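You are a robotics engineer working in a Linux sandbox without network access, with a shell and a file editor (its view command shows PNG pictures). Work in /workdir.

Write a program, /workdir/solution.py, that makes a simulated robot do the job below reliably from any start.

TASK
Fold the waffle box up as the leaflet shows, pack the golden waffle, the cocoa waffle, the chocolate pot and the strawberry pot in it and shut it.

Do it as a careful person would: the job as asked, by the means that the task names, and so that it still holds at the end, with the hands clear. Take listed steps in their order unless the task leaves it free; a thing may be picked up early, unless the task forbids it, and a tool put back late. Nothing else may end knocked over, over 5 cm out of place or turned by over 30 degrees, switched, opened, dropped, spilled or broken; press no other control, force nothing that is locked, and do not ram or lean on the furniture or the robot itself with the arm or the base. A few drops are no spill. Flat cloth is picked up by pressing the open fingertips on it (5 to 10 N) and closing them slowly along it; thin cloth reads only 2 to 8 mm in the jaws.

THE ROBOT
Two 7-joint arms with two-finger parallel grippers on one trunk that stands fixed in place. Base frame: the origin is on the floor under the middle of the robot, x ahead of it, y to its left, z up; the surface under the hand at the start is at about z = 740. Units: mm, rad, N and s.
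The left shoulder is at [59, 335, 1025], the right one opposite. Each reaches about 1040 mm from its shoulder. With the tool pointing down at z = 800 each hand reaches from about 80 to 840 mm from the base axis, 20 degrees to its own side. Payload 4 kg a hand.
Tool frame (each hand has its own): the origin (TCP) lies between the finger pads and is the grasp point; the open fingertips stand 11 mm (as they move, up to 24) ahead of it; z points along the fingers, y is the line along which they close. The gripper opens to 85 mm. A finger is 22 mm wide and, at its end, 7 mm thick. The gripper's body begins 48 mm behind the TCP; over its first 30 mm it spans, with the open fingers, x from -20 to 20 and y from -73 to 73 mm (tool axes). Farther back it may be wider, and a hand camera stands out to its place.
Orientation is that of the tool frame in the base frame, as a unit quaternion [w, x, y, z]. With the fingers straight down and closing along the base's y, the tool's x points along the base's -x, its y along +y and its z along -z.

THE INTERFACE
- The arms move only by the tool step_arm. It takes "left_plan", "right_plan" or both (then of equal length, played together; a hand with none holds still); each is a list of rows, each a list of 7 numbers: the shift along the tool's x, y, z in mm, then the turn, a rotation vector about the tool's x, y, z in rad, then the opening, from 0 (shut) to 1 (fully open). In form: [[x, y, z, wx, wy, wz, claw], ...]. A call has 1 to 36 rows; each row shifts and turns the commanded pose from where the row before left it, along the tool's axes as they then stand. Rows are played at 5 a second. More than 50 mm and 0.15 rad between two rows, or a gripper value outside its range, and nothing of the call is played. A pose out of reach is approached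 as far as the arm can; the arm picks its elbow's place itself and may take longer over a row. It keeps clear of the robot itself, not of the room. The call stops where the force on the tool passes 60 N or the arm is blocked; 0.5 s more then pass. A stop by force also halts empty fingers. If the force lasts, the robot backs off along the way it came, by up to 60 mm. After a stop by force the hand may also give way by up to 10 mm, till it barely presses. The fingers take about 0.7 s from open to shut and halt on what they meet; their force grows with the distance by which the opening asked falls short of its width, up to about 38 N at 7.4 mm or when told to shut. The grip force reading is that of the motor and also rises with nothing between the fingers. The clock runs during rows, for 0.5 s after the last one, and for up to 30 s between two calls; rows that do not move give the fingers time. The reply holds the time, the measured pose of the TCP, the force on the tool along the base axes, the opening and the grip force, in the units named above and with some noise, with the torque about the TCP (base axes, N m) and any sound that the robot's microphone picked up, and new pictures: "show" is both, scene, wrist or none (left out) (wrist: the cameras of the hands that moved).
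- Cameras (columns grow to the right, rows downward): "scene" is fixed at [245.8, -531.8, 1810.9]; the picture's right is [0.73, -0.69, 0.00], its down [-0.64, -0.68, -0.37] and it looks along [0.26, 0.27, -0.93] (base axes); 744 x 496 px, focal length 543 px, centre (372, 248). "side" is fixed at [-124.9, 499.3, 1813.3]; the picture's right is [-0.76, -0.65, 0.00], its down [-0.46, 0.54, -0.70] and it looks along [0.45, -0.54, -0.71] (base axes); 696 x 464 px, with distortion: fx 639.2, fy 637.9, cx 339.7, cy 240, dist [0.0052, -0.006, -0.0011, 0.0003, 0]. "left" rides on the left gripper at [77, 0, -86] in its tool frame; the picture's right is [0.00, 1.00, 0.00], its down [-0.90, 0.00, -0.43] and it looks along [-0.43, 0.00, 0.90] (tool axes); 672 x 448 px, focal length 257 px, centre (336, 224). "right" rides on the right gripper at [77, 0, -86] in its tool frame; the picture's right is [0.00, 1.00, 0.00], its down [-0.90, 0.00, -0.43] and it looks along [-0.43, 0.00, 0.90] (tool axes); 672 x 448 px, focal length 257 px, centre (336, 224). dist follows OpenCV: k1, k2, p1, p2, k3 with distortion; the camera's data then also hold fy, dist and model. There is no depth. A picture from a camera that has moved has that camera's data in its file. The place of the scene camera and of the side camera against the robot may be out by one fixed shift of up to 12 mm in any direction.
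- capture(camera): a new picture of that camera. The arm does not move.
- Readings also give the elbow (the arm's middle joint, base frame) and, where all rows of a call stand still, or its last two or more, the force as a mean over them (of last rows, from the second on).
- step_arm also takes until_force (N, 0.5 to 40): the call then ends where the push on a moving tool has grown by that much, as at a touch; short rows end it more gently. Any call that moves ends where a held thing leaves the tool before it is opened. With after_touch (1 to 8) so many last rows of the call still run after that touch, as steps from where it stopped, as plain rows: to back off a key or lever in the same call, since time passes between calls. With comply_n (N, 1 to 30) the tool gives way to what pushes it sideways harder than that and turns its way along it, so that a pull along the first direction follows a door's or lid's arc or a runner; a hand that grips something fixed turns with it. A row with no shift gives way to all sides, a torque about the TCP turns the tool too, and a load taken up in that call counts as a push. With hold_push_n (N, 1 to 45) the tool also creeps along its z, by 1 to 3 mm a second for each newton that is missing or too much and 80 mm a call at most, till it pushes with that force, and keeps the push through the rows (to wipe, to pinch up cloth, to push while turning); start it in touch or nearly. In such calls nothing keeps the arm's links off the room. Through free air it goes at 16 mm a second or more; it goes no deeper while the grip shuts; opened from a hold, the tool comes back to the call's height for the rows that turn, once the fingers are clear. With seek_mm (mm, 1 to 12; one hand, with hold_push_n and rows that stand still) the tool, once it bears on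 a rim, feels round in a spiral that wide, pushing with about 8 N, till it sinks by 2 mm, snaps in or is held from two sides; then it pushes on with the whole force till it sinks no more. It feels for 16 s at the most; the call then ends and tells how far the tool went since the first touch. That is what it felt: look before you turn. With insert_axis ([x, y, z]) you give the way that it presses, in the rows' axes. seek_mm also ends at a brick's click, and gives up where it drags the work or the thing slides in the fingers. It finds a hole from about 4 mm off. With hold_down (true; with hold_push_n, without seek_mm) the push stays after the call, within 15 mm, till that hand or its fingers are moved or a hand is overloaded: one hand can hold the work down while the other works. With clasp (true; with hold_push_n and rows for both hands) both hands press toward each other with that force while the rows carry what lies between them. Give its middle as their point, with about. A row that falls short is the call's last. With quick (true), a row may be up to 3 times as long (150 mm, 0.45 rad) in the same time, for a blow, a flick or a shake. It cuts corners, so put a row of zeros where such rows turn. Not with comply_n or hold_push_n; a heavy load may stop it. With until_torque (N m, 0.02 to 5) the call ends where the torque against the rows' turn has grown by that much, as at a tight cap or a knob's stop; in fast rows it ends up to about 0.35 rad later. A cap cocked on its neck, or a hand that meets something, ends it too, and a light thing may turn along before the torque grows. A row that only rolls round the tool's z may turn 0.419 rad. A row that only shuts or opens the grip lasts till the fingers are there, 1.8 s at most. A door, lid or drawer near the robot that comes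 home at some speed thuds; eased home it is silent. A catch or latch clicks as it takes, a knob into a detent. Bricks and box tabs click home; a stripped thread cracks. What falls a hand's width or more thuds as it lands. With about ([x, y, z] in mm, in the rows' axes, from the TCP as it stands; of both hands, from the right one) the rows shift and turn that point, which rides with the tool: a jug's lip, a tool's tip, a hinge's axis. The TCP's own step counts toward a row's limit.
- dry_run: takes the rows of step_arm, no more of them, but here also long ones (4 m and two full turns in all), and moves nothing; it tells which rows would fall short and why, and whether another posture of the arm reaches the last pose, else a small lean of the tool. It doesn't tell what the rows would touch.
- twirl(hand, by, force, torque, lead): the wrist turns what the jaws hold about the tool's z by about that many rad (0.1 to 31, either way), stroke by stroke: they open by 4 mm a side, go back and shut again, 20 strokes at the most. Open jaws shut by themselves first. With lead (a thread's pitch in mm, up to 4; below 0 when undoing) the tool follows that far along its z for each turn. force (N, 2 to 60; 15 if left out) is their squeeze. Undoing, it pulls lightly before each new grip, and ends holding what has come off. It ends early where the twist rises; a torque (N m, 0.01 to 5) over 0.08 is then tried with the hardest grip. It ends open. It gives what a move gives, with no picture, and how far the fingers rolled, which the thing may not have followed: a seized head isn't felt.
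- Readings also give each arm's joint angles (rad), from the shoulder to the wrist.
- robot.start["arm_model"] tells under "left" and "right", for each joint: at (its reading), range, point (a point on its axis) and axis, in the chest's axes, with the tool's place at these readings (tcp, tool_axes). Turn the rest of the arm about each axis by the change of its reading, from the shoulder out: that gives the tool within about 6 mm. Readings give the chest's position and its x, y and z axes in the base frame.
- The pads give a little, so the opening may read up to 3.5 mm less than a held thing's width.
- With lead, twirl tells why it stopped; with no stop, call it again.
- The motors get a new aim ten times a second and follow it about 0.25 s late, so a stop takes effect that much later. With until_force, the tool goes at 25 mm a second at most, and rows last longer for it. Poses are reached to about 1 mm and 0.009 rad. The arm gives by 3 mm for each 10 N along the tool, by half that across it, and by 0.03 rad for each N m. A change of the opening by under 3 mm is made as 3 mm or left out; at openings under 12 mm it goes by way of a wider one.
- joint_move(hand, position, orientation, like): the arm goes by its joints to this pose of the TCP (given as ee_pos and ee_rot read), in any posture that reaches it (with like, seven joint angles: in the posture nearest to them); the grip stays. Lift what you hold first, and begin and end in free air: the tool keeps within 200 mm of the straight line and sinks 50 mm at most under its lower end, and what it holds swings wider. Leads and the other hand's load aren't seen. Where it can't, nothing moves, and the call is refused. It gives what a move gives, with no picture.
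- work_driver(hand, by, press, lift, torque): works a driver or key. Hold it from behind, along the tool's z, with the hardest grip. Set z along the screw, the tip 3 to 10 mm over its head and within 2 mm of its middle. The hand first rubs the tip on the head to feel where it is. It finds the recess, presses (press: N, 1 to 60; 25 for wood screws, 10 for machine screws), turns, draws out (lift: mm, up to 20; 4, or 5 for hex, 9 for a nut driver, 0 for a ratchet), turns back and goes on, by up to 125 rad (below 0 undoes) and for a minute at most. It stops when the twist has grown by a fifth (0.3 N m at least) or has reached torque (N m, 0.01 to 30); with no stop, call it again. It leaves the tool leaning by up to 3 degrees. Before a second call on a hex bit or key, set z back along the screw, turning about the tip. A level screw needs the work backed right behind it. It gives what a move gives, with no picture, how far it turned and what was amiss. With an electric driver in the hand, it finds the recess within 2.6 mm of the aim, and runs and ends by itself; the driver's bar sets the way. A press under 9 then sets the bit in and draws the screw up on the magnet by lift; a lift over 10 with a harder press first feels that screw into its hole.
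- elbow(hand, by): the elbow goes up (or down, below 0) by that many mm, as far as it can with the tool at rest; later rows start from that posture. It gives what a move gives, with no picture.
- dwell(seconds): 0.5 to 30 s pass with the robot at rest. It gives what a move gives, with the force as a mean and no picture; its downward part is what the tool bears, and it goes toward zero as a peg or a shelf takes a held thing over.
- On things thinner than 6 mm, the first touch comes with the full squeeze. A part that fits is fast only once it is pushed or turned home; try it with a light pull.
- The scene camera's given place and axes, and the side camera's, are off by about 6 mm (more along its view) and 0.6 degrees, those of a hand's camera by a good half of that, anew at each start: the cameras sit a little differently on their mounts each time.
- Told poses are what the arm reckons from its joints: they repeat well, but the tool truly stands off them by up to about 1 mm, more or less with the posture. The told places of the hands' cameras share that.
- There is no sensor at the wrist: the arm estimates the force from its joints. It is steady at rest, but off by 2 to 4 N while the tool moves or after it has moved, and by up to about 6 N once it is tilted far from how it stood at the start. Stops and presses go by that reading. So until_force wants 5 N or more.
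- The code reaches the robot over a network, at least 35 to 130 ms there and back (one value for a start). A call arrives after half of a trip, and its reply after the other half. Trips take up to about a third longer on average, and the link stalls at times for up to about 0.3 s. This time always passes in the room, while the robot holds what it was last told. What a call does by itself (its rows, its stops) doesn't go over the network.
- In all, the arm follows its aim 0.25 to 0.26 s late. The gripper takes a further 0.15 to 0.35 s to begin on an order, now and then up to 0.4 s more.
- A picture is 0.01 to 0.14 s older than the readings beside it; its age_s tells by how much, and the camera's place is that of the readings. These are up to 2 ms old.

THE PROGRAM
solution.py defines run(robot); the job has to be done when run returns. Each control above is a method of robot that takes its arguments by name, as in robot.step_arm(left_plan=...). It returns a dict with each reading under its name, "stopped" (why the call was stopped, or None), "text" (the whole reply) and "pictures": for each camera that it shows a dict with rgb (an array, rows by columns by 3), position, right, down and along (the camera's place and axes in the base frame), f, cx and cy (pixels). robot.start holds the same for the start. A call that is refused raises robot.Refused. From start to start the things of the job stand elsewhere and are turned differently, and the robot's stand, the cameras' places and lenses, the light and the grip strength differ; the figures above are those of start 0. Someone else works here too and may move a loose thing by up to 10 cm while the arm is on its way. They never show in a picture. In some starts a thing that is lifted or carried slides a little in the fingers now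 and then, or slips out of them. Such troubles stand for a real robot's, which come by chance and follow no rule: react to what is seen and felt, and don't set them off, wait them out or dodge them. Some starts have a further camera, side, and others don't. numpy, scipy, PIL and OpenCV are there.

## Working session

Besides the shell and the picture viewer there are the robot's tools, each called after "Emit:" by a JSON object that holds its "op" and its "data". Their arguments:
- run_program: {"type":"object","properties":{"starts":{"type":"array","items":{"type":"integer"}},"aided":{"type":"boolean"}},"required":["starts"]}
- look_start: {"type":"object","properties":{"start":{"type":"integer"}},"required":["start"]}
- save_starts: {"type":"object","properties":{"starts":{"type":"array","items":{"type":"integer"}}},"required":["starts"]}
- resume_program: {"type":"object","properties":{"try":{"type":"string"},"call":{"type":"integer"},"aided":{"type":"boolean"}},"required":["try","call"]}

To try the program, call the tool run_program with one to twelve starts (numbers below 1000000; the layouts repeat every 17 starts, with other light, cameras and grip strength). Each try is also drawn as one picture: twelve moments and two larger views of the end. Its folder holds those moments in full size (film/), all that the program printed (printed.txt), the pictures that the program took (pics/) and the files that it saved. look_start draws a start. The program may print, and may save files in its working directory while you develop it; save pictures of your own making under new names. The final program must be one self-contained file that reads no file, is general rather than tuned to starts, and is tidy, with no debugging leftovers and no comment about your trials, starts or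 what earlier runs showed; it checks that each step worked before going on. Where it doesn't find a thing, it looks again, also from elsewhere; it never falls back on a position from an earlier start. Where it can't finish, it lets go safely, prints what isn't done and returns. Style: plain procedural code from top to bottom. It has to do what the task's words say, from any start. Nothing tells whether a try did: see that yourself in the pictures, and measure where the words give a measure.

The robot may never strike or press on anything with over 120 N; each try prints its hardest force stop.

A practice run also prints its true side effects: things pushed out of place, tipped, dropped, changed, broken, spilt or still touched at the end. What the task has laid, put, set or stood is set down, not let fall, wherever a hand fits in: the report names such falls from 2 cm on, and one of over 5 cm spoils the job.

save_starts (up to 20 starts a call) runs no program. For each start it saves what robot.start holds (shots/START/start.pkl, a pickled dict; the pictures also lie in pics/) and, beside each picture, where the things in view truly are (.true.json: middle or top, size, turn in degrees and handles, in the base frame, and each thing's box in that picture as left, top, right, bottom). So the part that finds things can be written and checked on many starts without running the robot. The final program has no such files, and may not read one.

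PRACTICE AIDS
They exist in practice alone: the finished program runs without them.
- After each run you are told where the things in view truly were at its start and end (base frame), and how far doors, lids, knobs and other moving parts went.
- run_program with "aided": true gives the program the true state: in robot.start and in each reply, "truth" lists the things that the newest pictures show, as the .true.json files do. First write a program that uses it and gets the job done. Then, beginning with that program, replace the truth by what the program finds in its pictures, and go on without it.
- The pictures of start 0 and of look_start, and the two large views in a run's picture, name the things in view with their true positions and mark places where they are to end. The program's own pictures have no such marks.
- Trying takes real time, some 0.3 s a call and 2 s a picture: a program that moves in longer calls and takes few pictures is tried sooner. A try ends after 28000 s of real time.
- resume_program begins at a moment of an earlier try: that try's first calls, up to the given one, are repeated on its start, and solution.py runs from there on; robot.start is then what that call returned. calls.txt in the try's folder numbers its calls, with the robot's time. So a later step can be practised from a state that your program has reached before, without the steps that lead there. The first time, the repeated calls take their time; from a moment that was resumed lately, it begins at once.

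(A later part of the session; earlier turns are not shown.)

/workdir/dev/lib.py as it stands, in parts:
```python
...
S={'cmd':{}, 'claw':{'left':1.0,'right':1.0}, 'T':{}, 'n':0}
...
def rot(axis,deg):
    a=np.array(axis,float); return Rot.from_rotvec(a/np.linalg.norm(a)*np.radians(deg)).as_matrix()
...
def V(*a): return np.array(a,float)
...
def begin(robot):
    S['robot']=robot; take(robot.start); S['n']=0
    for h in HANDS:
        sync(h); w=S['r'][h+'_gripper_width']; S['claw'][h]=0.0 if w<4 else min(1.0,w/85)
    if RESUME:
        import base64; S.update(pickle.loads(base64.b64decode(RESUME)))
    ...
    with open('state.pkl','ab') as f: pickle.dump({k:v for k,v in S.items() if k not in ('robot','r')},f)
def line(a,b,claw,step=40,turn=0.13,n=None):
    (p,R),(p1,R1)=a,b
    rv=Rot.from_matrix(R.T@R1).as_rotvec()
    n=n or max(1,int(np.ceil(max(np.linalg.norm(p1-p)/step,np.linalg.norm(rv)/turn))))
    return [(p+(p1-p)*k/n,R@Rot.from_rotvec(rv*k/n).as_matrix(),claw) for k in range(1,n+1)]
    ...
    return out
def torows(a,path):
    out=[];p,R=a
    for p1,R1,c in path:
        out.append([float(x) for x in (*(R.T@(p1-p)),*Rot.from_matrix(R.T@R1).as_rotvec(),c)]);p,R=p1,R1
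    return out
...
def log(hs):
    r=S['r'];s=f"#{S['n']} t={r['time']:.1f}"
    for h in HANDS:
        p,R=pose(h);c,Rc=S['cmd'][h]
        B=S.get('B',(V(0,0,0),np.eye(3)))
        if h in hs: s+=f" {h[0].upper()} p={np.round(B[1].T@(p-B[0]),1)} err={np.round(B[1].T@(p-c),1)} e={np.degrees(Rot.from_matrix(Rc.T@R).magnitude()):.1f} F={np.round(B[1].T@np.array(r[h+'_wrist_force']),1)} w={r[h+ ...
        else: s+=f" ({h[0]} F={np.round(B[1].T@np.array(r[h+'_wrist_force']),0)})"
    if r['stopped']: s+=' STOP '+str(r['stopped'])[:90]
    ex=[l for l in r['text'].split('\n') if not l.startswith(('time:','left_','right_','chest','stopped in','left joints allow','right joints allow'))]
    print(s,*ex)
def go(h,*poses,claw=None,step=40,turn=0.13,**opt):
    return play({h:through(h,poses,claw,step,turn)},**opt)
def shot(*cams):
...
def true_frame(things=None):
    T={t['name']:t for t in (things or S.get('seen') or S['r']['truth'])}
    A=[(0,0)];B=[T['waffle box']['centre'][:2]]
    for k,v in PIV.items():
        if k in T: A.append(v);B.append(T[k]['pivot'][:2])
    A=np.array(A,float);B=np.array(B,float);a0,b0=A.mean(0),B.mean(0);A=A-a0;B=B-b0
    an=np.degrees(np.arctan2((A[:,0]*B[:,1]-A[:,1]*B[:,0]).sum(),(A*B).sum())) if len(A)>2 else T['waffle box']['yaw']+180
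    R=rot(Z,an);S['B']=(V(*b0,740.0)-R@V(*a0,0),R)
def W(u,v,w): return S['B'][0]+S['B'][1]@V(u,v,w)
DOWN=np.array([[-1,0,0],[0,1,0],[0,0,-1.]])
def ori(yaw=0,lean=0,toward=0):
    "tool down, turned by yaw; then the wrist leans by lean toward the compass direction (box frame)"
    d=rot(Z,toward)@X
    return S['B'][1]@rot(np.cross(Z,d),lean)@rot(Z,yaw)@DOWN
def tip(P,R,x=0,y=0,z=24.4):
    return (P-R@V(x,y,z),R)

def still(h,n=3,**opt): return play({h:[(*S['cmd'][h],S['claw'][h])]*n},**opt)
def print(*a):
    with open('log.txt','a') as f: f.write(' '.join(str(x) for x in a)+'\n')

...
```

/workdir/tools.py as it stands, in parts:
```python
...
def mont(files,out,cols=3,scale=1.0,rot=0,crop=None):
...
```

Emit:
{"op": "resume_program", "data": {"try": "009_start12", "call": 28, "aided": true}}

```text
start 12: the program ran to its end; ended at 81 s after 17 calls; force stops 0; side effects: waffle box is still touched; picture: runs/010_start12/film.png
truly, at the start (base frame, mm): waffle box middle [427.0, -95.0, 741.0], turned 173.0 degrees; golden waffle middle [527.0, 274.0, 754.0], turned -84.0 degrees; waffle box inside top [427.0, -96.0, 742.0], turned 173.0 degrees; cocoa waffle middle [439.0, 272.0, 754.0], turned -93.0 degrees; chocolate pot middle [353.0, 312.0, 755.0], turned -89.0 degrees; strawberry pot middle [355.0, 228.0, 755.0], turned -89.0 degrees; waffle box right front ear middle [328.0, 38.0, 741.0], turned to -0.0 degrees (shut 90.0, open 0.0); waffle box front wall middle [442.0, 23.0, 741.0], turned to -0.0 degrees (shut 90.0, open 0.0); waffle box wall top middle [446.0, 53.0, 741.0], turned to -0.0 degrees (shut 90.0, open 0.0); waffle box inner wall middle [450.0, 81.0, 741.0], turned to -0.0 degrees (shut 90.0, open 0.0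); waffle box right side middle [312.0, -80.0, 741.0], turned to -0.0 degrees (shut 90.0, open 0.0); order tray middle [442.0, 272.0, 746.0], turned -89.0 degrees; waffle box left front ear middle [557.0, 8.0, 741.0], turned to -0.0 degrees (shut 90.0, open 0.0); waffle box left side middle [542.0, -110.0, 741.0], turned to -0.0 degrees (shut 90.0, open 0.0); waffle box right back ear middle [298.0, -198.0, 741.0], turned to 0.0 degrees (shut 90.0, open 0.0); waffle box back wall middle [412.0, -213.0, 741.0], turned to -0.0 degrees (shut 90.0, open 0.0)
truly, at the end (base frame, mm): waffle box middle [433.0, -99.0, 741.0], turned 173.0 degrees; golden waffle middle [527.0, 274.0, 754.0], turned -84.0 degrees; waffle box inside top [432.0, -100.0, 742.0], turned 173.0 degrees; cocoa waffle middle [439.0, 272.0, 754.0], turned -93.0 degrees; chocolate pot middle [353.0, 312.0, 755.0], turned -89.0 degrees; strawberry pot middle [355.0, 228.0, 755.0], turned -89.0 degrees; waffle box right side middle [332.0, -86.0, 765.0], turned to 61.7 degrees (shut 90.0, open 0.0); waffle box left side middle [547.0, -113.0, 741.0], turned to 0.1 degrees (shut 90.0, open 0.0); waffle box front wall middle [447.0, 20.0, 741.0], turned to 0.0 degrees (shut 90.0, open 0.0); waffle box right back ear middle [317.0, -204.0, 764.0], turned to 0.0 degrees (shut 90.0, open 0.0); waffle box right front ear middle [347.0, 32.0, 765.0], turned to 0.0 degrees (shut 90.0, open 0.0); waffle box left front ear middle [562.0, 5.0, 741.0], turned to 0.0 degrees (shut 90.0, open 0.0); waffle box wall top middle [451.0, 49.0, 741.0], turned to -0.0 degrees (shut 90.0, open 0.0); waffle box back wall middle [418.0, -217.0, 741.0], turned to 0.1 degrees (shut 90.0, open 0.0); waffle box left back ear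 middle [532.0, -231.0, 741.0], turned to 0.1 degrees (shut 90.0, open 0.0); waffle box inner wall middle [455.0, 78.0, 741.0], turned to -0.0 degrees (shut 90.0, open 0.0)
truly, parts that move: waffle box right front ear turns from 90 (shut) to 0 (open) degrees: -0 at the start, -0 to -0 on the way, 0 at the end; waffle box front wall turns from 90 (shut) to 0 (open) degrees: -0 at the start, -0 to -0 on the way, 0 at the end; waffle box wall top turns from 90 (shut) to 0 (open) degrees: -0 at the start, -0 to -0 on the way, -0 at the end; waffle box inner wall turns from 90 (shut) to 0 (open) degrees: -0 at the start, -0 to -0 on the way, -0 at the end; waffle box right side turns from 90 (shut) to 0 (open) degrees: -0 at the start, -0 to 118.2 on the way, 61.7 at the end; waffle box left front ear turns from 90 (shut) to 0 (open) degrees: -0 at the start, -0 to -0 on the way, 0 at the end; waffle box left side turns from 90 (shut) to 0 (open) degrees: -0 at the start, -0 to 0.1 on the way, 0.1 at the end; waffle box right back ear turns from 90 (shut) to 0 (open) degrees: 0 at the start, 0 to 0.1 on the way, 0 at the end
```

```bash
cd /workdir; ./lg | cut -c1-130
```

```text
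runs/010_start12
#29 t=37.7 (l F=[-5.  3. 39.]) R p=[-103.    -0.7   55.6] err=[-1.9 -0.7  0. ] e=0.3 F=[-3.5 -0.6  2.8] w=40.7
#30 shot box [432.0, -98.0, 741.0] 173.0 tilt 0 bw=0 fw=0 iw=-0 lbe=0 lfe=0 ls=0 rbe=0 rfe=0 rs=51 wt=-0 
#31 t=39.3 (l F=[-6.  3. 39.]) R p=[-69.7  -0.4  64.3] err=[ 0.4 -0.4 -0.1] e=0.2 F=[-3.1 -1.1  1.7] w=40.3
#32 t=40.5 (l F=[-5.  3. 39.]) R p=[-69.9  -0.2  64.4] err=[ 0.1 -0.2 -0. ] e=0.3 F=[-3.  -0.9  1.2] w=40.3
#33 shot box [432.0, -98.0, 741.0] 173.0 tilt 0 bw=0 fw=0 iw=-0 lbe=0 lfe=0 ls=0 rbe=0 rfe=0 rs=90 wt=-0 
#34 t=42.7 (l F=[-5.  3. 39.]) R p=[-107.2   -0.5   37.6] err=[ 0.5 -0.5 -0.5] e=0.3 F=[0.9 0.1 0.5] w=39.9
#35 shot box [432.0, -98.0, 741.0] 173.0 tilt 0 bw=0 fw=0 iw=-0 lbe=0 lfe=0 ls=0 rbe=0 rfe=0 rs=46 wt=-0 
#37 shot box [432.0, -98.0, 741.0] 173.0 tilt 0 bw=0 fw=0 iw=-0 lbe=0 lfe=0 ls=0 rbe=0 rfe=0 rs=46 wt=-0 
#38 t=56.1 (l F=[-3.  2. 36.]) R p=[-51.3   0.2  59.8] err=[-1.3  0.2  0.7] e=0.8 F=[-7.8  1.5  4.5] w=40.3
#39 t=57.3 (l F=[-5.  2. 38.]) R p=[-51.1   0.2  59.8] err=[-1.1  0.2  0.7] e=0.9 F=[-7.7  1.9  4. ] w=40.3
#40 shot box [432.0, -98.0, 741.0] 173.0 tilt 0 bw=0 fw=0 iw=-0 lbe=0 lfe=0 ls=0 rbe=0 rfe=0 rs=118 wt=-0 
#41 t=59.8 (l F=[-8.  3. 39.]) R p=[-104.2   -1.1   44.5] err=[ 0.5 -1.1  0.1] e=0.2 F=[1.5 0.4 1.5] w=39.9
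#42 shot box [432.0, -98.0, 741.0] 173.0 tilt 0 bw=0 fw=0 iw=-0 lbe=0 lfe=0 ls=0 rbe=0 rfe=0 rs=62 wt=-0 
#45 shot box [433.0, -99.0, 741.0] 173.0 tilt 0 bw=0 fw=0 iw=-0 lbe=0 lfe=0 ls=0 rbe=0 rfe=0 rs=62 wt=-0 
```

```bash
cd /workdir; cat > dev/e2.py <<'EOF'
def run(robot):
    begin(robot); true_frame()
    RR=rot(S['B'][1]@Y,-4)@ori(90); off=(0,20,22.9)
    def arc(a,r=51.5,low=0):
        a=np.radians(a); return tip(W(-88.4-r*np.cos(a),0,max(0.2+r*np.sin(a)-low,4)),RR,*off)
    for a in (70,80,90,100,110,115,120,125,130,140):
        go('right',arc(a,44),step=5); still('right'); shot()
        if np.linalg.norm(S['r']['right_wrist_force'])>20: break
    go('right',*[arc(b,44) for b in range(a,49,-10)]); shot()
EOF
./mk dev/lib.py dev/e2.py -r 010 45
```

```text
runs/010_start12 state at 45
```

Emit:
{"op": "resume_program", "data": {"try": "010_start12", "call": 45, "aided": true}}

```text
start 12: the program ran to its end; ended at 105 s after 32 calls; force stops 0; side effects: waffle box is still touched; picture: runs/011_start12/film.png
truly, at the start (base frame, mm): waffle box middle [427.0, -95.0, 741.0], turned 173.0 degrees; golden waffle middle [527.0, 274.0, 754.0], turned -84.0 degrees; waffle box inside top [427.0, -96.0, 742.0], turned 173.0 degrees; cocoa waffle middle [439.0, 272.0, 754.0], turned -93.0 degrees; chocolate pot middle [353.0, 312.0, 755.0], turned -89.0 degrees; strawberry pot middle [355.0, 228.0, 755.0], turned -89.0 degrees; waffle box right front ear middle [328.0, 38.0, 741.0], turned to -0.0 degrees (shut 90.0, open 0.0); waffle box front wall middle [442.0, 23.0, 741.0], turned to -0.0 degrees (shut 90.0, open 0.0); waffle box wall top middle [446.0, 53.0, 741.0], turned to -0.0 degrees (shut 90.0, open 0.0); waffle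 box inner wall middle [450.0, 81.0, 741.0], turned to -0.0 degrees (shut 90.0, open 0.0); waffle box right side middle [312.0, -80.0, 741.0], turned to -0.0 degrees (shut 90.0, open 0.0); order tray middle [442.0, 272.0, 746.0], turned -89.0 degrees; waffle box left front ear middle [557.0, 8.0, 741.0], turned to -0.0 degrees (shut 90.0, open 0.0); waffle box left side middle [542.0, -110.0, 741.0], turned to -0.0 degrees (shut 90.0, open 0.0); waffle box right back ear middle [298.0, -198.0, 741.0], turned to 0.0 degrees (shut 90.0, open 0.0); waffle box back wall middle [412.0, -213.0, 741.0], turned to -0.0 degrees (shut 90.0, open 0.0)
truly, at the end (base frame, mm): waffle box middle [433.0, -99.0, 741.0], turned 173.0 degrees; golden waffle middle [527.0, 274.0, 754.0], turned -84.0 degrees; waffle box inside top [433.0, -100.0, 742.0], turned 173.0 degrees; cocoa waffle middle [439.0, 272.0, 754.0], turned -93.0 degrees; chocolate pot middle [353.0, 312.0, 755.0], turned -89.0 degrees; strawberry pot middle [355.0, 228.0, 755.0], turned -89.0 degrees; waffle box right side middle [338.0, -87.0, 767.0], turned to 75.3 degrees (shut 90.0, open 0.0); waffle box left side middle [548.0, -113.0, 741.0], turned to 0.1 degrees (shut 90.0, open 0.0); waffle box front wall middle [448.0, 19.0, 741.0], turned to 0.0 degrees (shut 90.0, open 0.0); waffle box right back ear middle [324.0, -204.0, 767.0], turned to 0.0 degrees (shut 90.0, open 0.0); waffle box right front ear middle [354.0, 31.0, 767.0], turned to 0.0 degrees (shut 90.0, open 0.0); waffle box left front ear middle [562.0, 5.0, 741.0], turned to 0.0 degrees (shut 90.0, open 0.0); waffle box wall top middle [452.0, 48.0, 741.0], turned to -0.0 degrees (shut 90.0, open 0.0); waffle box back wall middle [418.0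, -217.0, 741.0], turned to 0.1 degrees (shut 90.0, open 0.0); waffle box left back ear middle [532.0, -231.0, 741.0], turned to 0.1 degrees (shut 90.0, open 0.0); waffle box inner wall middle [455.0, 77.0, 741.0], turned to -0.0 degrees (shut 90.0, open 0.0)
truly, parts that move: waffle box right front ear turns from 90 (shut) to 0 (open) degrees: -0 at the start, -0 to -0 on the way, 0 at the end; waffle box front wall turns from 90 (shut) to 0 (open) degrees: -0 at the start, -0 to -0 on the way, 0 at the end; waffle box wall top turns from 90 (shut) to 0 (open) degrees: -0 at the start, -0 to -0 on the way, -0 at the end; waffle box inner wall turns from 90 (shut) to 0 (open) degrees: -0 at the start, -0 to -0 on the way, -0 at the end; waffle box right side turns from 90 (shut) to 0 (open) degrees: -0 at the start, -0 to 132.6 on the way, 75.3 at the end; waffle box left front ear turns from 90 (shut) to 0 (open) degrees: -0 at the start, -0 to -0 on the way, 0 at the end; waffle box left side turns from 90 (shut) to 0 (open) degrees: -0 at the start, -0 to 0.1 on the way, 0.1 at the end; waffle box right back ear turns from 90 (shut) to 0 (open) degrees: 0 at the start, 0 to 0.1 on the way, 0 at the end
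```

```bash
cd /workdir; ./lg | cut -c1-130 | awk 'NR%3!=2'
```

```text
runs/011_start12
#47 t=83.6 (l F=[-7.  3. 39.]) R p=[-84.    0.   65.7] err=[ 1.1  0.  -0.1] e=0.2 F=[0.6 0.2 0.8] w=40.3
#48 shot box [433.0, -99.0, 741.0] 173.0 tilt 0 bw=0 fw=0 iw=-0 lbe=0 lfe=0 ls=0 rbe=0 rfe=0 rs=75 wt=-0 
#50 t=85.8 (l F=[-7.  3. 39.]) R p=[-77.1  -0.2  67.6] err=[ 0.6 -0.2 -0.2] e=0.2 F=[-1.3 -0.2  0.5] w=40.3
#51 shot box [433.0, -99.0, 741.0] 173.0 tilt 0 bw=0 fw=0 iw=-0 lbe=0 lfe=0 ls=0 rbe=0 rfe=0 rs=82 wt=-0 
#53 t=88.0 (l F=[-7.  3. 39.]) R p=[-69.    0.2  68.6] err=[1.1 0.2 0.2] e=0.2 F=[-1.   1.3 -0.6] w=40.3
#54 shot box [433.0, -99.0, 741.0] 173.0 tilt 0 bw=0 fw=0 iw=-0 lbe=0 lfe=0 ls=0 rbe=0 rfe=0 rs=92 wt=-0 
#56 t=90.2 (l F=[-7.  2. 39.]) R p=[-61.4  -0.6  67.5] err=[ 1.  -0.6 -0.3] e=0.2 F=[-1.6 -1.   0. ] w=40.3
#57 shot box [433.0, -99.0, 741.0] 173.0 tilt 0 bw=0 fw=0 iw=-0 lbe=0 lfe=0 ls=0 rbe=0 rfe=0 rs=102 wt=-0 
#59 t=92.3 (l F=[-6.  2. 38.]) R p=[-54.6   0.4  66.1] err=[0.4 0.4 0.3] e=0.3 F=[-3.1  0.8  3.2] w=40.3
#60 shot box [433.0, -99.0, 741.0] 173.0 tilt 0 bw=0 fw=0 iw=-0 lbe=0 lfe=0 ls=0 rbe=0 rfe=0 rs=110 wt=-0 
#62 t=94.3 (l F=[-4.  2. 38.]) R p=[-52.4   0.8  65.5] err=[-1.   0.8  1.2] e=0.8 F=[-6.3  1.9  4.1] w=40.3
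#63 shot box [433.0, -99.0, 741.0] 173.0 tilt 0 bw=0 fw=0 iw=-0 lbe=0 lfe=0 ls=0 rbe=0 rfe=0 rs=114 wt=-0 
#65 t=96.3 (l F=[-2.  2. 39.]) R p=[-50.    1.1  64.3] err=[-2.   1.1  1.8] e=1.4 F=[-9.4  0.9  4.8] w=40.3
#66 shot box [433.0, -99.0, 741.0] 173.0 tilt 0 bw=0 fw=0 iw=-0 lbe=0 lfe=0 ls=0 rbe=0 rfe=0 rs=117 wt=-0 
#68 t=98.3 (l F=[-1.  2. 39.]) R p=[-48.3   1.4  62.9] err=[-3.5  1.4  2.4] e=1.7 F=[-10.5   0.8   6.3] w=40.3
#69 shot box [433.0, -99.0, 741.0] 173.0 tilt 0 bw=0 fw=0 iw=-0 lbe=0 lfe=0 ls=0 rbe=0 rfe=0 rs=120 wt=-0 
#71 t=100.3 (l F=[-0.  2. 39.]) R p=[-46.5   1.9  61.1] err=[-4.7  1.9  3. ] e=2.1 F=[-10.8   0.2   6.7] w=40.3
#72 shot box [433.0, -99.0, 741.0] 173.0 tilt 0 bw=0 fw=0 iw=-0 lbe=0 lfe=0 ls=0 rbe=0 rfe=0 rs=124 wt=-0 
#74 t=102.5 (l F=[ 3. -0. 38.]) R p=[-42.3   3.   56.7] err=[-6.  3.  4.] e=3.0 F=[-15.2   0.1   8.2] w=40.3
#75 shot box [433.0, -99.0, 741.0] 173.0 tilt 0 bw=0 fw=0 iw=-0 lbe=0 lfe=0 ls=0 rbe=0 rfe=0 rs=133 wt=-0 
#77 shot box [433.0, -99.0, 741.0] 173.0 tilt 0 bw=0 fw=0 iw=-0 lbe=0 lfe=0 ls=0 rbe=0 rfe=0 rs=75 wt=-0 
```

```bash
cd /workdir
cat >> dev/lib.py <<'EOF'
def hold(h,u,v,R,N=40):
    go(h,tip(W(u,v,12),R),claw=0)
    go(h,tip(W(u,v,1),R),step=4)
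    still(h,4,hold_push_n=N,hold_down=True,insert_axis=[float(x) for x in R.T@-Z])
def padpose(hinge,out,flip=False,lean=4):
    "returns f(angle, radius) -> tool pose whose outer pad's tip edge lies on that arc; out = compass direction"
    R=ori(out+(90 if flip else -90),lean,out); d=rot(Z,out)@X
    side=np.sign((S['B'][1]@d)@R[:,1])
    def f(a,r,dz=0):
        a=np.radians(a); P=V(*hinge,0.2+dz)+r*(np.cos(a)*d+np.sin(a)*Z)
        return tip(W(*P),R,0,20*side,22.9)
    return f
def edge_lift(h,f,L,dep=5.5):
    go(h,f(0,L+8,15),f(0,L+6,2),f(0,L+5),claw=0.47)
    go(h,f(0,L-dep),step=2.5)
    go(h,*[f(a,L-dep) for a in (3,7,12,18,24,30,36)],f(43,L-dep-2),f(50,L-dep-4))
EOF
cat > dev/e1.py <<'EOF'
def run(robot):
    begin(robot); true_frame()
    RL=ori(0,35,100)
    f=padpose((85.3,-255),0,True)
    go('right',f(0,54,120),claw=0.47)
    go('left',tip(W(0,-180,150),RL),claw=0); hold('left',0,-180,RL)
    edge_lift('right',f,45.7); shot('right')
    lo=50
    for a in (90,120,140,160,172):
        go('right',*[f(b,36) for b in range(lo+10,a+1,10)],f(a,36)); still('right'); shot('right')
        if np.linalg.norm(S['r']['right_wrist_force'])>15: break
        go('right',*[f(b,36) for b in range(a-10,29,-10)]); shot('right'); lo=30
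    go('right',*[f(b,36) for b in range(a-10,29,-10)]) if np.linalg.norm(S['r']['right_wrist_force'])>15 else 0
    shot('scene','right')
EOF
./mk dev/lib.py dev/e1.py
```

```text
(no output)
```

Emit:
{"op": "run_program", "data": {"starts": [12], "aided": true}}

```text
start 12: the program ran to its end; ended at 23 s after 15 calls; force stops 0; side effects: waffle box lid is still touched; picture: runs/012_start12/film.png
truly, at the start (base frame, mm): waffle box middle [427.0, -95.0, 741.0], turned 173.0 degrees; golden waffle middle [527.0, 274.0, 754.0], turned -84.0 degrees; waffle box inside top [427.0, -96.0, 742.0], turned 173.0 degrees; cocoa waffle middle [439.0, 272.0, 754.0], turned -93.0 degrees; chocolate pot middle [353.0, 312.0, 755.0], turned -89.0 degrees; strawberry pot middle [355.0, 228.0, 755.0], turned -89.0 degrees; waffle box right front ear middle [328.0, 38.0, 741.0], turned to -0.0 degrees (shut 90.0, open 0.0); waffle box front wall middle [442.0, 23.0, 741.0], turned to -0.0 degrees (shut 90.0, open 0.0); waffle box wall top middle [446.0, 53.0, 741.0], turned to -0.0 degrees (shut 90.0, open 0.0); waffle box inner wall middle [450.0, 81.0, 741.0], turned to -0.0 degrees (shut 90.0, open 0.0); waffle box right side middle [312.0, -80.0, 741.0], turned to -0.0 degrees (shut 90.0, open 0.0); order tray middle [442.0, 272.0, 746.0], turned -89.0 degrees; waffle box left front ear middle [557.0, 8.0, 741.0], turned to -0.0 degrees (shut 90.0, open 0.0); waffle box left side middle [542.0, -110.0, 741.0], turned to -0.0 degrees (shut 90.0, open 0.0); waffle box right back ear middle [298.0, -198.0, 741.0], turned to 0.0 degrees (shut 90.0, open 0.0); waffle box back wall middle [412.0, -213.0, 741.0], turned to -0.0 degrees (shut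 90.0, open 0.0)
truly, at the end (base frame, mm): waffle box middle [428.0, -97.0, 741.0], turned 173.0 degrees; golden waffle middle [527.0, 274.0, 754.0], turned -84.0 degrees; waffle box inside top [428.0, -98.0, 742.0], turned 173.0 degrees; cocoa waffle middle [439.0, 272.0, 754.0], turned -93.0 degrees; chocolate pot middle [353.0, 312.0, 755.0], turned -89.0 degrees; strawberry pot middle [355.0, 228.0, 755.0], turned -89.0 degrees; waffle box back wall middle [413.0, -215.0, 741.0], turned to -0.1 degrees (shut 90.0, open 0.0); waffle box lid middle [398.0, -330.0, 741.0], turned to 0.2 degrees (shut 90.0, open 0.0); waffle box left lid wing middle [503.0, -347.0, 741.0], turned to 0.4 degrees (shut 90.0, open 0.0); waffle box left back ear middle [527.0, -229.0, 741.0], turned to -0.0 degrees (shut 90.0, open 0.0); waffle box right back ear middle [299.0, -200.0, 741.0], turned to 0.0 degrees (shut 90.0, open 0.0); waffle box right lid wing middle [292.0, -320.0, 741.0], turned to 0.5 degrees (shut 90.0, open 0.0); waffle box lid flap middle [384.0, -440.0, 741.0], turned to 0.0 degrees (shut 90.0, open 0.0); waffle box left side middle [543.0, -112.0, 741.0], turned to -0.0 degrees (shut 90.0, open 0.0); waffle box right side middle [313.0, -82.0, 741.0], turned to 0.0 degrees (shut 90.0, open 0.0); waffle box leaflet middle [714.0, -386.0, 873.0], turned -104.0 degrees
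truly, parts that move: waffle box right front ear turns from 90 (shut) to 0 (open) degrees: -0 at the start, -0 to -0 on the way, -0 at the end; waffle box front wall turns from 90 (shut) to 0 (open) degrees: -0 at the start, -0 to -0 on the way, -0 at the end; waffle box wall top turns from 90 (shut) to 0 (open) degrees: -0 at the start, -0 to -0 on the way, -0 at the end; waffle box inner wall turns from 90 (shut) to 0 (open) degrees: -0 at the start, -0 to -0 on the way, -0 at the end; waffle box right side turns from 90 (shut) to 0 (open) degrees: -0 at the start, -0 to -0 on the way, 0 at the end; waffle box left front ear turns from 90 (shut) to 0 (open) degrees: -0 at the start, -0 to -0 on the way, -0 at the end; waffle box left side turns from 90 (shut) to 0 (open) degrees: -0 at the start, -0 to -0 on the way, -0 at the end; waffle box right back ear turns from 90 (shut) to 0 (open) degrees: 0 at the start, 0 to 0 on the way, 0 at the end
```

```bash
cd /workdir; ./lg | cut -c1-150
```

```text
runs/012_start12
#1 t=3.7 (l F=[-1. -0.  0.]) R p=[  85.8 -189.3  169. ] err=[-35.2  65.7  24.6] e=15.6 F=[ 0.5 -1.3  0.5] w=39.9 right hand out of reach, approached a
#2 t=8.0 L p=[  -2.8 -167.   168.6] err=[-0.4 -0.8 -1.4] e=0.3 F=[-3.4 -1.5  1.7] w=0.0 (r F=[-0. -1.  0.])
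#3 t=9.3 L p=[  -2.  -166.1   30.6] err=[ 0.5  0.2 -1.4] e=0.0 F=[-2.7 -1.9  1.4] w=0.0 (r F=[-0. -1.  0.])
#4 t=10.5 L p=[  -1.7 -166.1   23.8] err=[0.7 0.1 2.8] e=0.1 F=[-5.1  0.7  7.5] w=0.0 (r F=[-0. -1.  1.])
#5 t=11.9 L p=[  -1.  -166.9   22.5] err=[ 1.4 -0.7  1.5] e=1.2 F=[-11.3  10.   37. ] w=0.0 (r F=[-0. -1.  0.])
#6 t=13.6 (l F=[-12.  10.  38.]) R p=[  82.4 -189.    49.9] err=[-35.2  66.   25.5] e=15.6 F=[1.4 0.1 1.1] w=39.9
#7 t=15.1 (l F=[-12.  10.  39.]) R p=[  72.5 -185.7   49.5] err=[-34.6  69.3  25.1] e=15.6 F=[0.5 0.4 1.4] w=39.9
#8 t=17.5 (l F=[-12.  10.  38.]) R p=[  56.5 -181.2   77.6] err=[-33.7  73.8  25.4] e=15.6 F=[ 3.1 -1.1  0.2] w=39.9
#9 shot box [428.0, -97.0, 741.0] 173.0 tilt 0 bw=-0 lbe=-0 llw=0 ls=-0 l=0 lf=0 rbe=0 rlw=0 rs=0 
#10 t=19.1 (l F=[-20.  14.  39.]) R p=[  43.7 -178.3   85.5] err=[-23.2  76.7  25.1] e=15.7 F=[28.7 -7.1 -2.5] w=35.7
#11 t=20.3 (l F=[-20.  14.  39.]) R p=[  43.6 -178.3   85.5] err=[-23.3  76.7  25.1] e=15.8 F=[28.3 -7.4 -2.4] w=35.7
#12 shot box [428.0, -97.0, 741.0] 173.0 tilt 0 bw=-0 lbe=-0 llw=0 ls=-0 l=0 lf=0 rbe=0 rlw=0 rs=0 
#13 t=22.9 (l F=[-11.   9.  39.]) R p=[  64.  -183.2   66.9] err=[-34.1  71.8  24.5] e=15.5 F=[-0.6  0.1  0.7] w=39.9
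#15 shot box [428.0, -97.0, 741.0] 173.0 tilt 0 bw=-0 lbe=-0 llw=0 ls=-0 l=0 lf=0 rbe=0 rlw=0 rs=0 
```

```bash
cd /workdir; python3 - <<'EOF'
s=open('/workdir/dev/lib.py').read()
a=s.index("def line(");b=s.index("def torows")
s=s[:a]+'''def split(h,R):
    ax=np.cross(-Z,R[:,2]); n=np.linalg.norm(ax)
    tilt=ax/n*np.arctan2(n,-R[2,2]) if n>1e-9 else np.zeros(3)
    F=Rot.from_rotvec(-tilt).as_matrix()@R
    lo=np.radians(-320 if h=='right' else -40)
    return tilt,(np.arctan2(-F[1,0],-F[0,0])-lo)%(2*np.pi)+lo
def line(h,a,b,claw,step=40,turn=0.13):
    (p,R),(p1,R1)=a,b
    (t0,y0),(t1,y1)=split(h,R),split(h,R1)
    n=max(1,int(np.ceil(max(np.linalg.norm(p1-p)/step,(np.linalg.norm(t1-t0)+abs(y1-y0))/turn)-1e-6)))
    return [(p+(p1-p)*k,Rot.from_rotvec(t0+(t1-t0)*k).as_matrix()@rot(Z,np.degrees(y0+(y1-y0)*k))@DOWN,claw) for k in np.arange(1,n+1)/n]
def through(h,poses,claw=None,step=40,turn=0.14):
    claw=S['claw'][h] if claw is None else claw
    out=[];a=S['cmd'][h]
    for b in poses:
        out+=line(h,a,b[:2],b[2] if len(b)>2 else claw,step,turn);a=b[:2]
    return out
'''+s[b:]
s=s.replace("def go(h,*poses,claw=None,step=40,turn=0.13","def go(h,*poses,claw=None,step=40,turn=0.14")
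s=s.replace("""    print(s,*ex)""","""    print(s,*ex)
    with open('joints.jsonl','a') as f: f.write(json.dumps({k:v for k,v in r.items() if k.startswith(('left_','right_'))})+'\\n')""")
open('/workdir/dev/lib.py','w').write(s)
EOF
./mk dev/lib.py dev/e1.py
```

```text
(no output)
```

Emit:
{"op": "run_program", "data": {"starts": [12], "aided": true}}

```text
start 12: the program ran to its end; ended at 58 s after 36 calls; force stops 0; side effects: waffle box lid is still touched; picture: runs/013_start12/film.png
truly, at the start (base frame, mm): waffle box middle [427.0, -95.0, 741.0], turned 173.0 degrees; golden waffle middle [527.0, 274.0, 754.0], turned -84.0 degrees; waffle box inside top [427.0, -96.0, 742.0], turned 173.0 degrees; cocoa waffle middle [439.0, 272.0, 754.0], turned -93.0 degrees; chocolate pot middle [353.0, 312.0, 755.0], turned -89.0 degrees; strawberry pot middle [355.0, 228.0, 755.0], turned -89.0 degrees; waffle box right front ear middle [328.0, 38.0, 741.0], turned to -0.0 degrees (shut 90.0, open 0.0); waffle box front wall middle [442.0, 23.0, 741.0], turned to -0.0 degrees (shut 90.0, open 0.0); waffle box wall top middle [446.0, 53.0, 741.0], turned to -0.0 degrees (shut 90.0, open 0.0); waffle box inner wall middle [450.0, 81.0, 741.0], turned to -0.0 degrees (shut 90.0, open 0.0); waffle box right side middle [312.0, -80.0, 741.0], turned to -0.0 degrees (shut 90.0, open 0.0); order tray middle [442.0, 272.0, 746.0], turned -89.0 degrees; waffle box left front ear middle [557.0, 8.0, 741.0], turned to -0.0 degrees (shut 90.0, open 0.0); waffle box left side middle [542.0, -110.0, 741.0], turned to -0.0 degrees (shut 90.0, open 0.0); waffle box right back ear middle [298.0, -198.0, 741.0], turned to 0.0 degrees (shut 90.0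, open 0.0); waffle box back wall middle [412.0, -213.0, 741.0], turned to -0.0 degrees (shut 90.0, open 0.0)
truly, at the end (base frame, mm): waffle box middle [428.0, -97.0, 741.0], turned 173.0 degrees; golden waffle middle [527.0, 274.0, 754.0], turned -84.0 degrees; waffle box inside top [428.0, -98.0, 742.0], turned 173.0 degrees; cocoa waffle middle [439.0, 272.0, 754.0], turned -93.0 degrees; chocolate pot middle [353.0, 312.0, 755.0], turned -89.0 degrees; strawberry pot middle [355.0, 228.0, 755.0], turned -89.0 degrees; waffle box left lid wing middle [503.0, -348.0, 741.0], turned to 0.4 degrees (shut 90.0, open 0.0); waffle box back wall middle [413.0, -215.0, 741.0], turned to -0.1 degrees (shut 90.0, open 0.0); waffle box lid middle [398.0, -330.0, 741.0], turned to 0.2 degrees (shut 90.0, open 0.0); waffle box right back ear middle [299.0, -200.0, 741.0], turned to -0.0 degrees (shut 90.0, open 0.0); waffle box left back ear middle [527.0, -230.0, 741.0], turned to -0.0 degrees (shut 90.0, open 0.0); waffle box right lid wing middle [292.0, -320.0, 741.0], turned to 0.5 degrees (shut 90.0, open 0.0); waffle box lid flap middle [384.0, -440.0, 741.0], turned to 0.0 degrees (shut 90.0, open 0.0); waffle box right side middle [314.0, -82.0, 741.0], turned to 0.0 degrees (shut 90.0, open 0.0); waffle box left side middle [543.0, -112.0, 741.0], turned to -0.0 degrees (shut 90.0, open 0.0); waffle box leaflet middle [714.0, -386.0, 873.0], turned -104.0 degrees
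truly, parts that move: waffle box right front ear turns from 90 (shut) to 0 (open) degrees: -0 at the start, -0 to -0 on the way, -0 at the end; waffle box front wall turns from 90 (shut) to 0 (open) degrees: -0 at the start, -0 to -0 on the way, -0 at the end; waffle box wall top turns from 90 (shut) to 0 (open) degrees: -0 at the start, -0 to -0 on the way, -0 at the end; waffle box inner wall turns from 90 (shut) to 0 (open) degrees: -0 at the start, -0 to -0 on the way, -0 at the end; waffle box right side turns from 90 (shut) to 0 (open) degrees: -0 at the start, -0 to -0 on the way, 0 at the end; waffle box left front ear turns from 90 (shut) to 0 (open) degrees: -0 at the start, -0 to -0 on the way, -0 at the end; waffle box left side turns from 90 (shut) to 0 (open) degrees: -0 at the start, -0 to -0 on the way, -0 at the end; waffle box right back ear turns from 90 (shut) to 0 (open) degrees: 0 at the start, 0 to 0 on the way, -0 at the end
```

```bash
cd /workdir; ./lg | cut -c1-130
```

```text
runs/013_start12
#1 t=7.9 (l F=[-0. -1.  2.]) R p=[ 121.8 -255.5  144.1] err=[ 0.8 -0.5 -0.3] e=0.3 F=[ 0.7  1.3 -0.1] w=39.9
#2 t=12.8 L p=[  -1.4 -165.5  169.7] err=[ 1.   0.7 -0.3] e=0.3 F=[-2.  -2.1  0.6] w=0.0 (r F=[-1.  1.  1.])
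#3 t=14.9 L p=[  -1.7 -166.8   32.4] err=[ 0.8 -0.6  0.4] e=0.3 F=[-3.2 -1.2  0.6] w=0.0 (r F=[-0.  0.  1.])
#4 t=16.1 L p=[  -1.4 -167.5   24.2] err=[ 1.1 -1.3  3.2] e=0.3 F=[-2.1 -2.   6.3] w=0.0 (r F=[-0.  1.  1.])
#5 t=17.4 L p=[  -0.5 -167.9   22.5] err=[ 1.9 -1.7  1.5] e=1.4 F=[-10.3   8.2  35.4] w=0.0 (r F=[-0.  0.  1.])
#6 t=19.0 (l F=[-11.  10.  39.]) R p=[ 117.  -254.7   24.4] err=[-0.7  0.3 -0. ] e=0.1 F=[ 1.  -1.1  0.7] w=39.9
#7 t=20.5 (l F=[-11.   9.  39.]) R p=[ 106.4 -254.5   26. ] err=[-0.7  0.5  1.6] e=0.1 F=[2.1 1.7 2.6] w=40.3
#8 t=23.6 (l F=[-11.   9.  39.]) R p=[  90.4 -254.9   51.9] err=[ 0.1  0.1 -0.3] e=0.1 F=[ 1.3 -0.3  0.6] w=39.9
#9 shot box [428.0, -96.0, 741.0] 173.0 tilt 0 bw=-0 lbe=-0 llw=0 ls=-0 l=0 lf=0 rbe=0 rlw=0 rs=0 
#10 t=25.3 (l F=[-11.   9.  38.]) R p=[  67.3 -255.1   60.3] err=[ 0.3 -0.1 -0.1] e=0.2 F=[0.8 0.6 0.8] w=39.9
#11 t=26.4 (l F=[-11.   9.  38.]) R p=[  67.3 -255.2   60.1] err=[ 0.4 -0.2 -0.3] e=0.1 F=[0.9 0.5 0.9] w=39.9
#12 shot box [428.0, -96.0, 741.0] 173.0 tilt 0 bw=-0 lbe=-0 llw=0 ls=-0 l=0 lf=0 rbe=0 rlw=0 rs=0 
#13 t=28.3 (l F=[-11.   9.  38.]) R p=[  97.6 -255.3   42.4] err=[-0.6 -0.3 -0. ] e=0.1 F=[-0.2 -0.   1.6] w=39.9
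#14 shot box [428.0, -96.0, 741.0] 173.0 tilt 0 bw=-0 lbe=-0 llw=0 ls=-0 l=0 lf=0 rbe=0 rlw=0 rs=0 
#15 t=30.9 (l F=[-11.   9.  38.]) R p=[  48.5 -254.8   55.4] err=[-0.5  0.2 -0.2] e=0.1 F=[-0.3  0.9  1. ] w=39.9
#16 t=32.1 (l F=[-10.   9.  38.]) R p=[  48.6 -254.9   55.3] err=[-0.3  0.1 -0.3] e=0.1 F=[-0.2  1.1  0.8] w=39.9
#17 shot box [428.0, -96.0, 741.0] 173.0 tilt 0 bw=-0 lbe=-0 llw=0 ls=-0 l=0 lf=0 rbe=-0 rlw=0 rs=0 
#18 t=34.7 (l F=[-10.   8.  38.]) R p=[  97.5 -255.    41.8] err=[-0.6  0.  -0.6] e=0.1 F=[0.5 0.4 1.2] w=39.9
#19 shot box [428.0, -97.0, 741.0] 173.0 tilt 0 bw=-0 lbe=-0 llw=0 ls=-0 l=0 lf=0 rbe=-0 rlw=0 rs=0 
#20 t=37.7 (l F=[-10.   8.  38.]) R p=[  38.8 -254.7   47.6] err=[-0.6  0.3  0. ] e=0.1 F=[1.2 0.3 1.3] w=39.9
#21 t=38.9 (l F=[-10.   8.  38.]) R p=[  39.3 -255.2   47.2] err=[-0.1 -0.2 -0.4] e=0.1 F=[1.2 0.5 0.6] w=39.9
#22 shot box [428.0, -97.0, 741.0] 173.0 tilt 0 bw=-0 lbe=-0 llw=0 ls=-0 l=0 lf=0 rbe=-0 rlw=0 rs=0 
#23 t=41.7 (l F=[-10.   8.  38.]) R p=[  98.1 -255.6   41.5] err=[-0.  -0.6 -0.9] e=0.2 F=[-0.2 -0.   0.2] w=39.9
#24 shot box [428.0, -97.0, 741.0] 173.0 tilt 0 bw=-0 lbe=-0 llw=0 ls=-0 l=0 lf=0 rbe=-0 rlw=0 rs=0 
#25 t=45.1 (l F=[-11.   9.  39.]) R p=[  33.  -255.3   36.6] err=[-0.1 -0.3 -0.2] e=0.1 F=[-0.1  1.   0.6] w=39.9
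#26 t=46.3 (l F=[-10.   9.  39.]) R p=[  33.3 -255.1   36.7] err=[ 0.2 -0.1 -0.1] e=0.1 F=[-0.   1.   0.6] w=39.9
#27 shot box [428.0, -97.0, 741.0] 173.0 tilt 0 bw=-0 lbe=-0 llw=0 ls=-0 l=0 lf=0 rbe=0 rlw=0 rs=0 
#28 t=49.5 (l F=[-10.   8.  39.]) R p=[  98.4 -255.3   41.7] err=[ 0.3 -0.3 -0.7] e=0.1 F=[-0.1  1.4  0.4] w=39.9
#29 shot box [428.0, -97.0, 741.0] 173.0 tilt 0 bw=-0 lbe=-0 llw=0 ls=-0 l=0 lf=0 rbe=0 rlw=0 rs=0 
#30 t=53.2 (l F=[-10.   8.  39.]) R p=[  30.7 -255.8   28.9] err=[-0.6 -0.8 -0.5] e=0.1 F=[-0.5  0.8  0.9] w=39.9
#31 t=54.3 (l F=[-10.   8.  39.]) R p=[  30.8 -255.6   29.2] err=[-0.5 -0.6 -0.2] e=0.1 F=[-0.6  0.7  1.1] w=39.9
#32 shot box [428.0, -97.0, 741.0] 173.0 tilt 0 bw=-0 lbe=-0 llw=0 ls=-0 l=0 lf=0 rbe=-0 rlw=0 rs=0 
#33 t=57.8 (l F=[-10.   8.  39.]) R p=[  97.5 -255.1   43.2] err=[ 0.1 -0.1 -0.3] e=0.1 F=[-0.   1.1  0.6] w=39.9
#34 shot box [428.0, -97.0, 741.0] 173.0 tilt 0 bw=-0 lbe=-0 llw=0 ls=-0 l=0 lf=0 rbe=-0 rlw=0 rs=0 
#36 shot box [428.0, -97.0, 741.0] 173.0 tilt 0 bw=-0 lbe=-0 llw=0 ls=-0 l=0 lf=0 rbe=-0 rlw=0 rs=0 
```

```bash
cd /workdir; python3 - <<'EOF'
s=open('/workdir/dev/lib.py').read()
a=s.index("def padpose(")
s=s[:a]+'''def tipz(w): return -32.8+np.sqrt(57.5**2-(w/2-5.7)**2)
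def padpose(hinge,out,flip=False,lean=2.5,w=60):
    "returns f(angle, radius) -> tool pose whose outer pad's tip edge lies on that arc; out = compass direction"
    R=ori(out+(90 if flip else -90),lean,out); d=rot(Z,out)@X
    side=np.sign((S['B'][1]@d)@R[:,1])
    def f(a,r,dz=0):
        a=np.radians(a); P=V(*hinge,0.2+dz)+r*(np.cos(a)*d+np.sin(a)*Z)
        return (*tip(W(*P),R,0,w/2*side,tipz(w)),w/85)
    return f
def edge_lift(h,f,L,dep=6,down=-1.3):
    go(h,f(0,L+8,15),f(0,L+6,2),f(0,L+5,down))
    go(h,f(0,L-dep,down),step=2.5)
    go(h,*[f(a,L-dep,down*(a<10)) for a in (3,7,12,18,24,30,36)],f(43,L-dep-2),f(50,L-dep-4))
'''
open('/workdir/dev/lib.py','w').write(s)
EOF
sed -i 's/    edge_lift(.right.,f,45.7); shot(.right.)/&\n    if S["T"]["waffle box left lid wing"]["now"]<20: return/' dev/e1.py
./mk dev/lib.py dev/e1.py
```

```text
(no output)
```

Emit:
{"op": "run_program", "data": {"starts": [12], "aided": true}}

```text
start 12: the program ran to its end; ended at 22 s after 9 calls; force stops 0; side effects: waffle box lid is still touched; picture: runs/014_start12/film.png
truly, at the start (base frame, mm): waffle box middle [427.0, -95.0, 741.0], turned 173.0 degrees; golden waffle middle [527.0, 274.0, 754.0], turned -84.0 degrees; waffle box inside top [427.0, -96.0, 742.0], turned 173.0 degrees; cocoa waffle middle [439.0, 272.0, 754.0], turned -93.0 degrees; chocolate pot middle [353.0, 312.0, 755.0], turned -89.0 degrees; strawberry pot middle [355.0, 228.0, 755.0], turned -89.0 degrees; waffle box right front ear middle [328.0, 38.0, 741.0], turned to -0.0 degrees (shut 90.0, open 0.0); waffle box front wall middle [442.0, 23.0, 741.0], turned to -0.0 degrees (shut 90.0, open 0.0); waffle box wall top middle [446.0, 53.0, 741.0], turned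 to -0.0 degrees (shut 90.0, open 0.0); waffle box inner wall middle [450.0, 81.0, 741.0], turned to -0.0 degrees (shut 90.0, open 0.0); waffle box right side middle [312.0, -80.0, 741.0], turned to -0.0 degrees (shut 90.0, open 0.0); order tray middle [442.0, 272.0, 746.0], turned -89.0 degrees; waffle box left front ear middle [557.0, 8.0, 741.0], turned to -0.0 degrees (shut 90.0, open 0.0); waffle box left side middle [542.0, -110.0, 741.0], turned to -0.0 degrees (shut 90.0, open 0.0); waffle box right back ear middle [298.0, -198.0, 741.0], turned to 0.0 degrees (shut 90.0, open 0.0); waffle box back wall middle [412.0, -213.0, 741.0], turned to -0.0 degrees (shut 90.0, open 0.0)
truly, at the end (base frame, mm): waffle box middle [428.0, -97.0, 741.0], turned 173.0 degrees; golden waffle middle [527.0, 274.0, 754.0], turned -84.0 degrees; waffle box inside top [428.0, -98.0, 742.0], turned 173.0 degrees; cocoa waffle middle [439.0, 272.0, 754.0], turned -93.0 degrees; chocolate pot middle [353.0, 312.0, 755.0], turned -89.0 degrees; strawberry pot middle [355.0, 228.0, 755.0], turned -89.0 degrees; waffle box back wall middle [413.0, -215.0, 741.0], turned to -0.1 degrees (shut 90.0, open 0.0); waffle box left lid wing middle [503.0, -347.0, 741.0], turned to 0.3 degrees (shut 90.0, open 0.0); waffle box lid middle [398.0, -329.0, 741.0], turned to 0.2 degrees (shut 90.0, open 0.0); waffle box right back ear middle [299.0, -199.0, 741.0], turned to 0.0 degrees (shut 90.0, open 0.0); waffle box left back ear middle [527.0, -229.0, 741.0], turned to -0.0 degrees (shut 90.0, open 0.0); waffle box right lid wing middle [292.0, -320.0, 741.0], turned to 0.4 degrees (shut 90.0, open 0.0); waffle box lid flap middle [384.0, -440.0, 741.0], turned to 0.0 degrees (shut 90.0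, open 0.0); waffle box right side middle [314.0, -82.0, 741.0], turned to 0.0 degrees (shut 90.0, open 0.0); waffle box left side middle [543.0, -112.0, 741.0], turned to -0.0 degrees (shut 90.0, open 0.0); waffle box leaflet middle [714.0, -386.0, 873.0], turned -104.0 degrees
truly, parts that move: waffle box right front ear turns from 90 (shut) to 0 (open) degrees: -0 at the start, -0 to -0 on the way, -0 at the end; waffle box front wall turns from 90 (shut) to 0 (open) degrees: -0 at the start, -0 to -0 on the way, -0 at the end; waffle box wall top turns from 90 (shut) to 0 (open) degrees: -0 at the start, -0 to -0 on the way, -0 at the end; waffle box inner wall turns from 90 (shut) to 0 (open) degrees: -0 at the start, -0 to -0 on the way, -0 at the end; waffle box right side turns from 90 (shut) to 0 (open) degrees: -0 at the start, -0 to -0 on the way, 0 at the end; waffle box left front ear turns from 90 (shut) to 0 (open) degrees: -0 at the start, -0 to -0 on the way, -0 at the end; waffle box left side turns from 90 (shut) to 0 (open) degrees: -0 at the start, -0 to -0 on the way, -0 at the end; waffle box right back ear turns from 90 (shut) to 0 (open) degrees: 0 at the start, 0 to 0 on the way, 0 at the end
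```

```bash
cd /workdir; ./lg | cut -c1-130 | tail -n +7 | sed 's/(l F=[^)]*)//; s/box .* llw/llw/; s/ ls=.*//'
```

```text
#6 t=17.2  R p=[ 106.6 -254.9   20.3] err=[-0.3  0.1  0.8] e=0.3 F=[0.2 0.  3.2] w=60.5
#7 t=18.8  R p=[  97.4 -254.9   21.7] err=[1.5 0.1 2.2] e=0.6 F=[ 3.1 -0.2  4.9] w=60.9
#8 t=21.9  R p=[  79.3 -255.1   47.4] err=[ 0.2 -0.1 -0.8] e=0.3 F=[1.3 0.3 1.6] w=60.5
#9 shot llw=0
```

```bash
cd /workdir; cat > dev/e2.py <<'EOF'
def run(robot):
    begin(robot); L=45.7
    for lean,w,down in ((2.5,60,-1.3),(1.2,85,-1.3),(4,40,-2.5),(1.2,85,-3),(8,40,-1.3)):
        print('--',lean,w,down)
        f=padpose((85.3,-255),0,True,lean,w)
        go('right',f(0,L+8,15),f(0,L+6,2),f(0,L+4,down))
        for d in (-2,0,1.5,3,4.5,6):
            go('right',f(0,L-d,down))
        go('right',f(0,L-3,15))
    shot('right')
EOF
./mk dev/lib.py dev/e2.py -r 014 9
```

```text
runs/014_start12 state at 9
```

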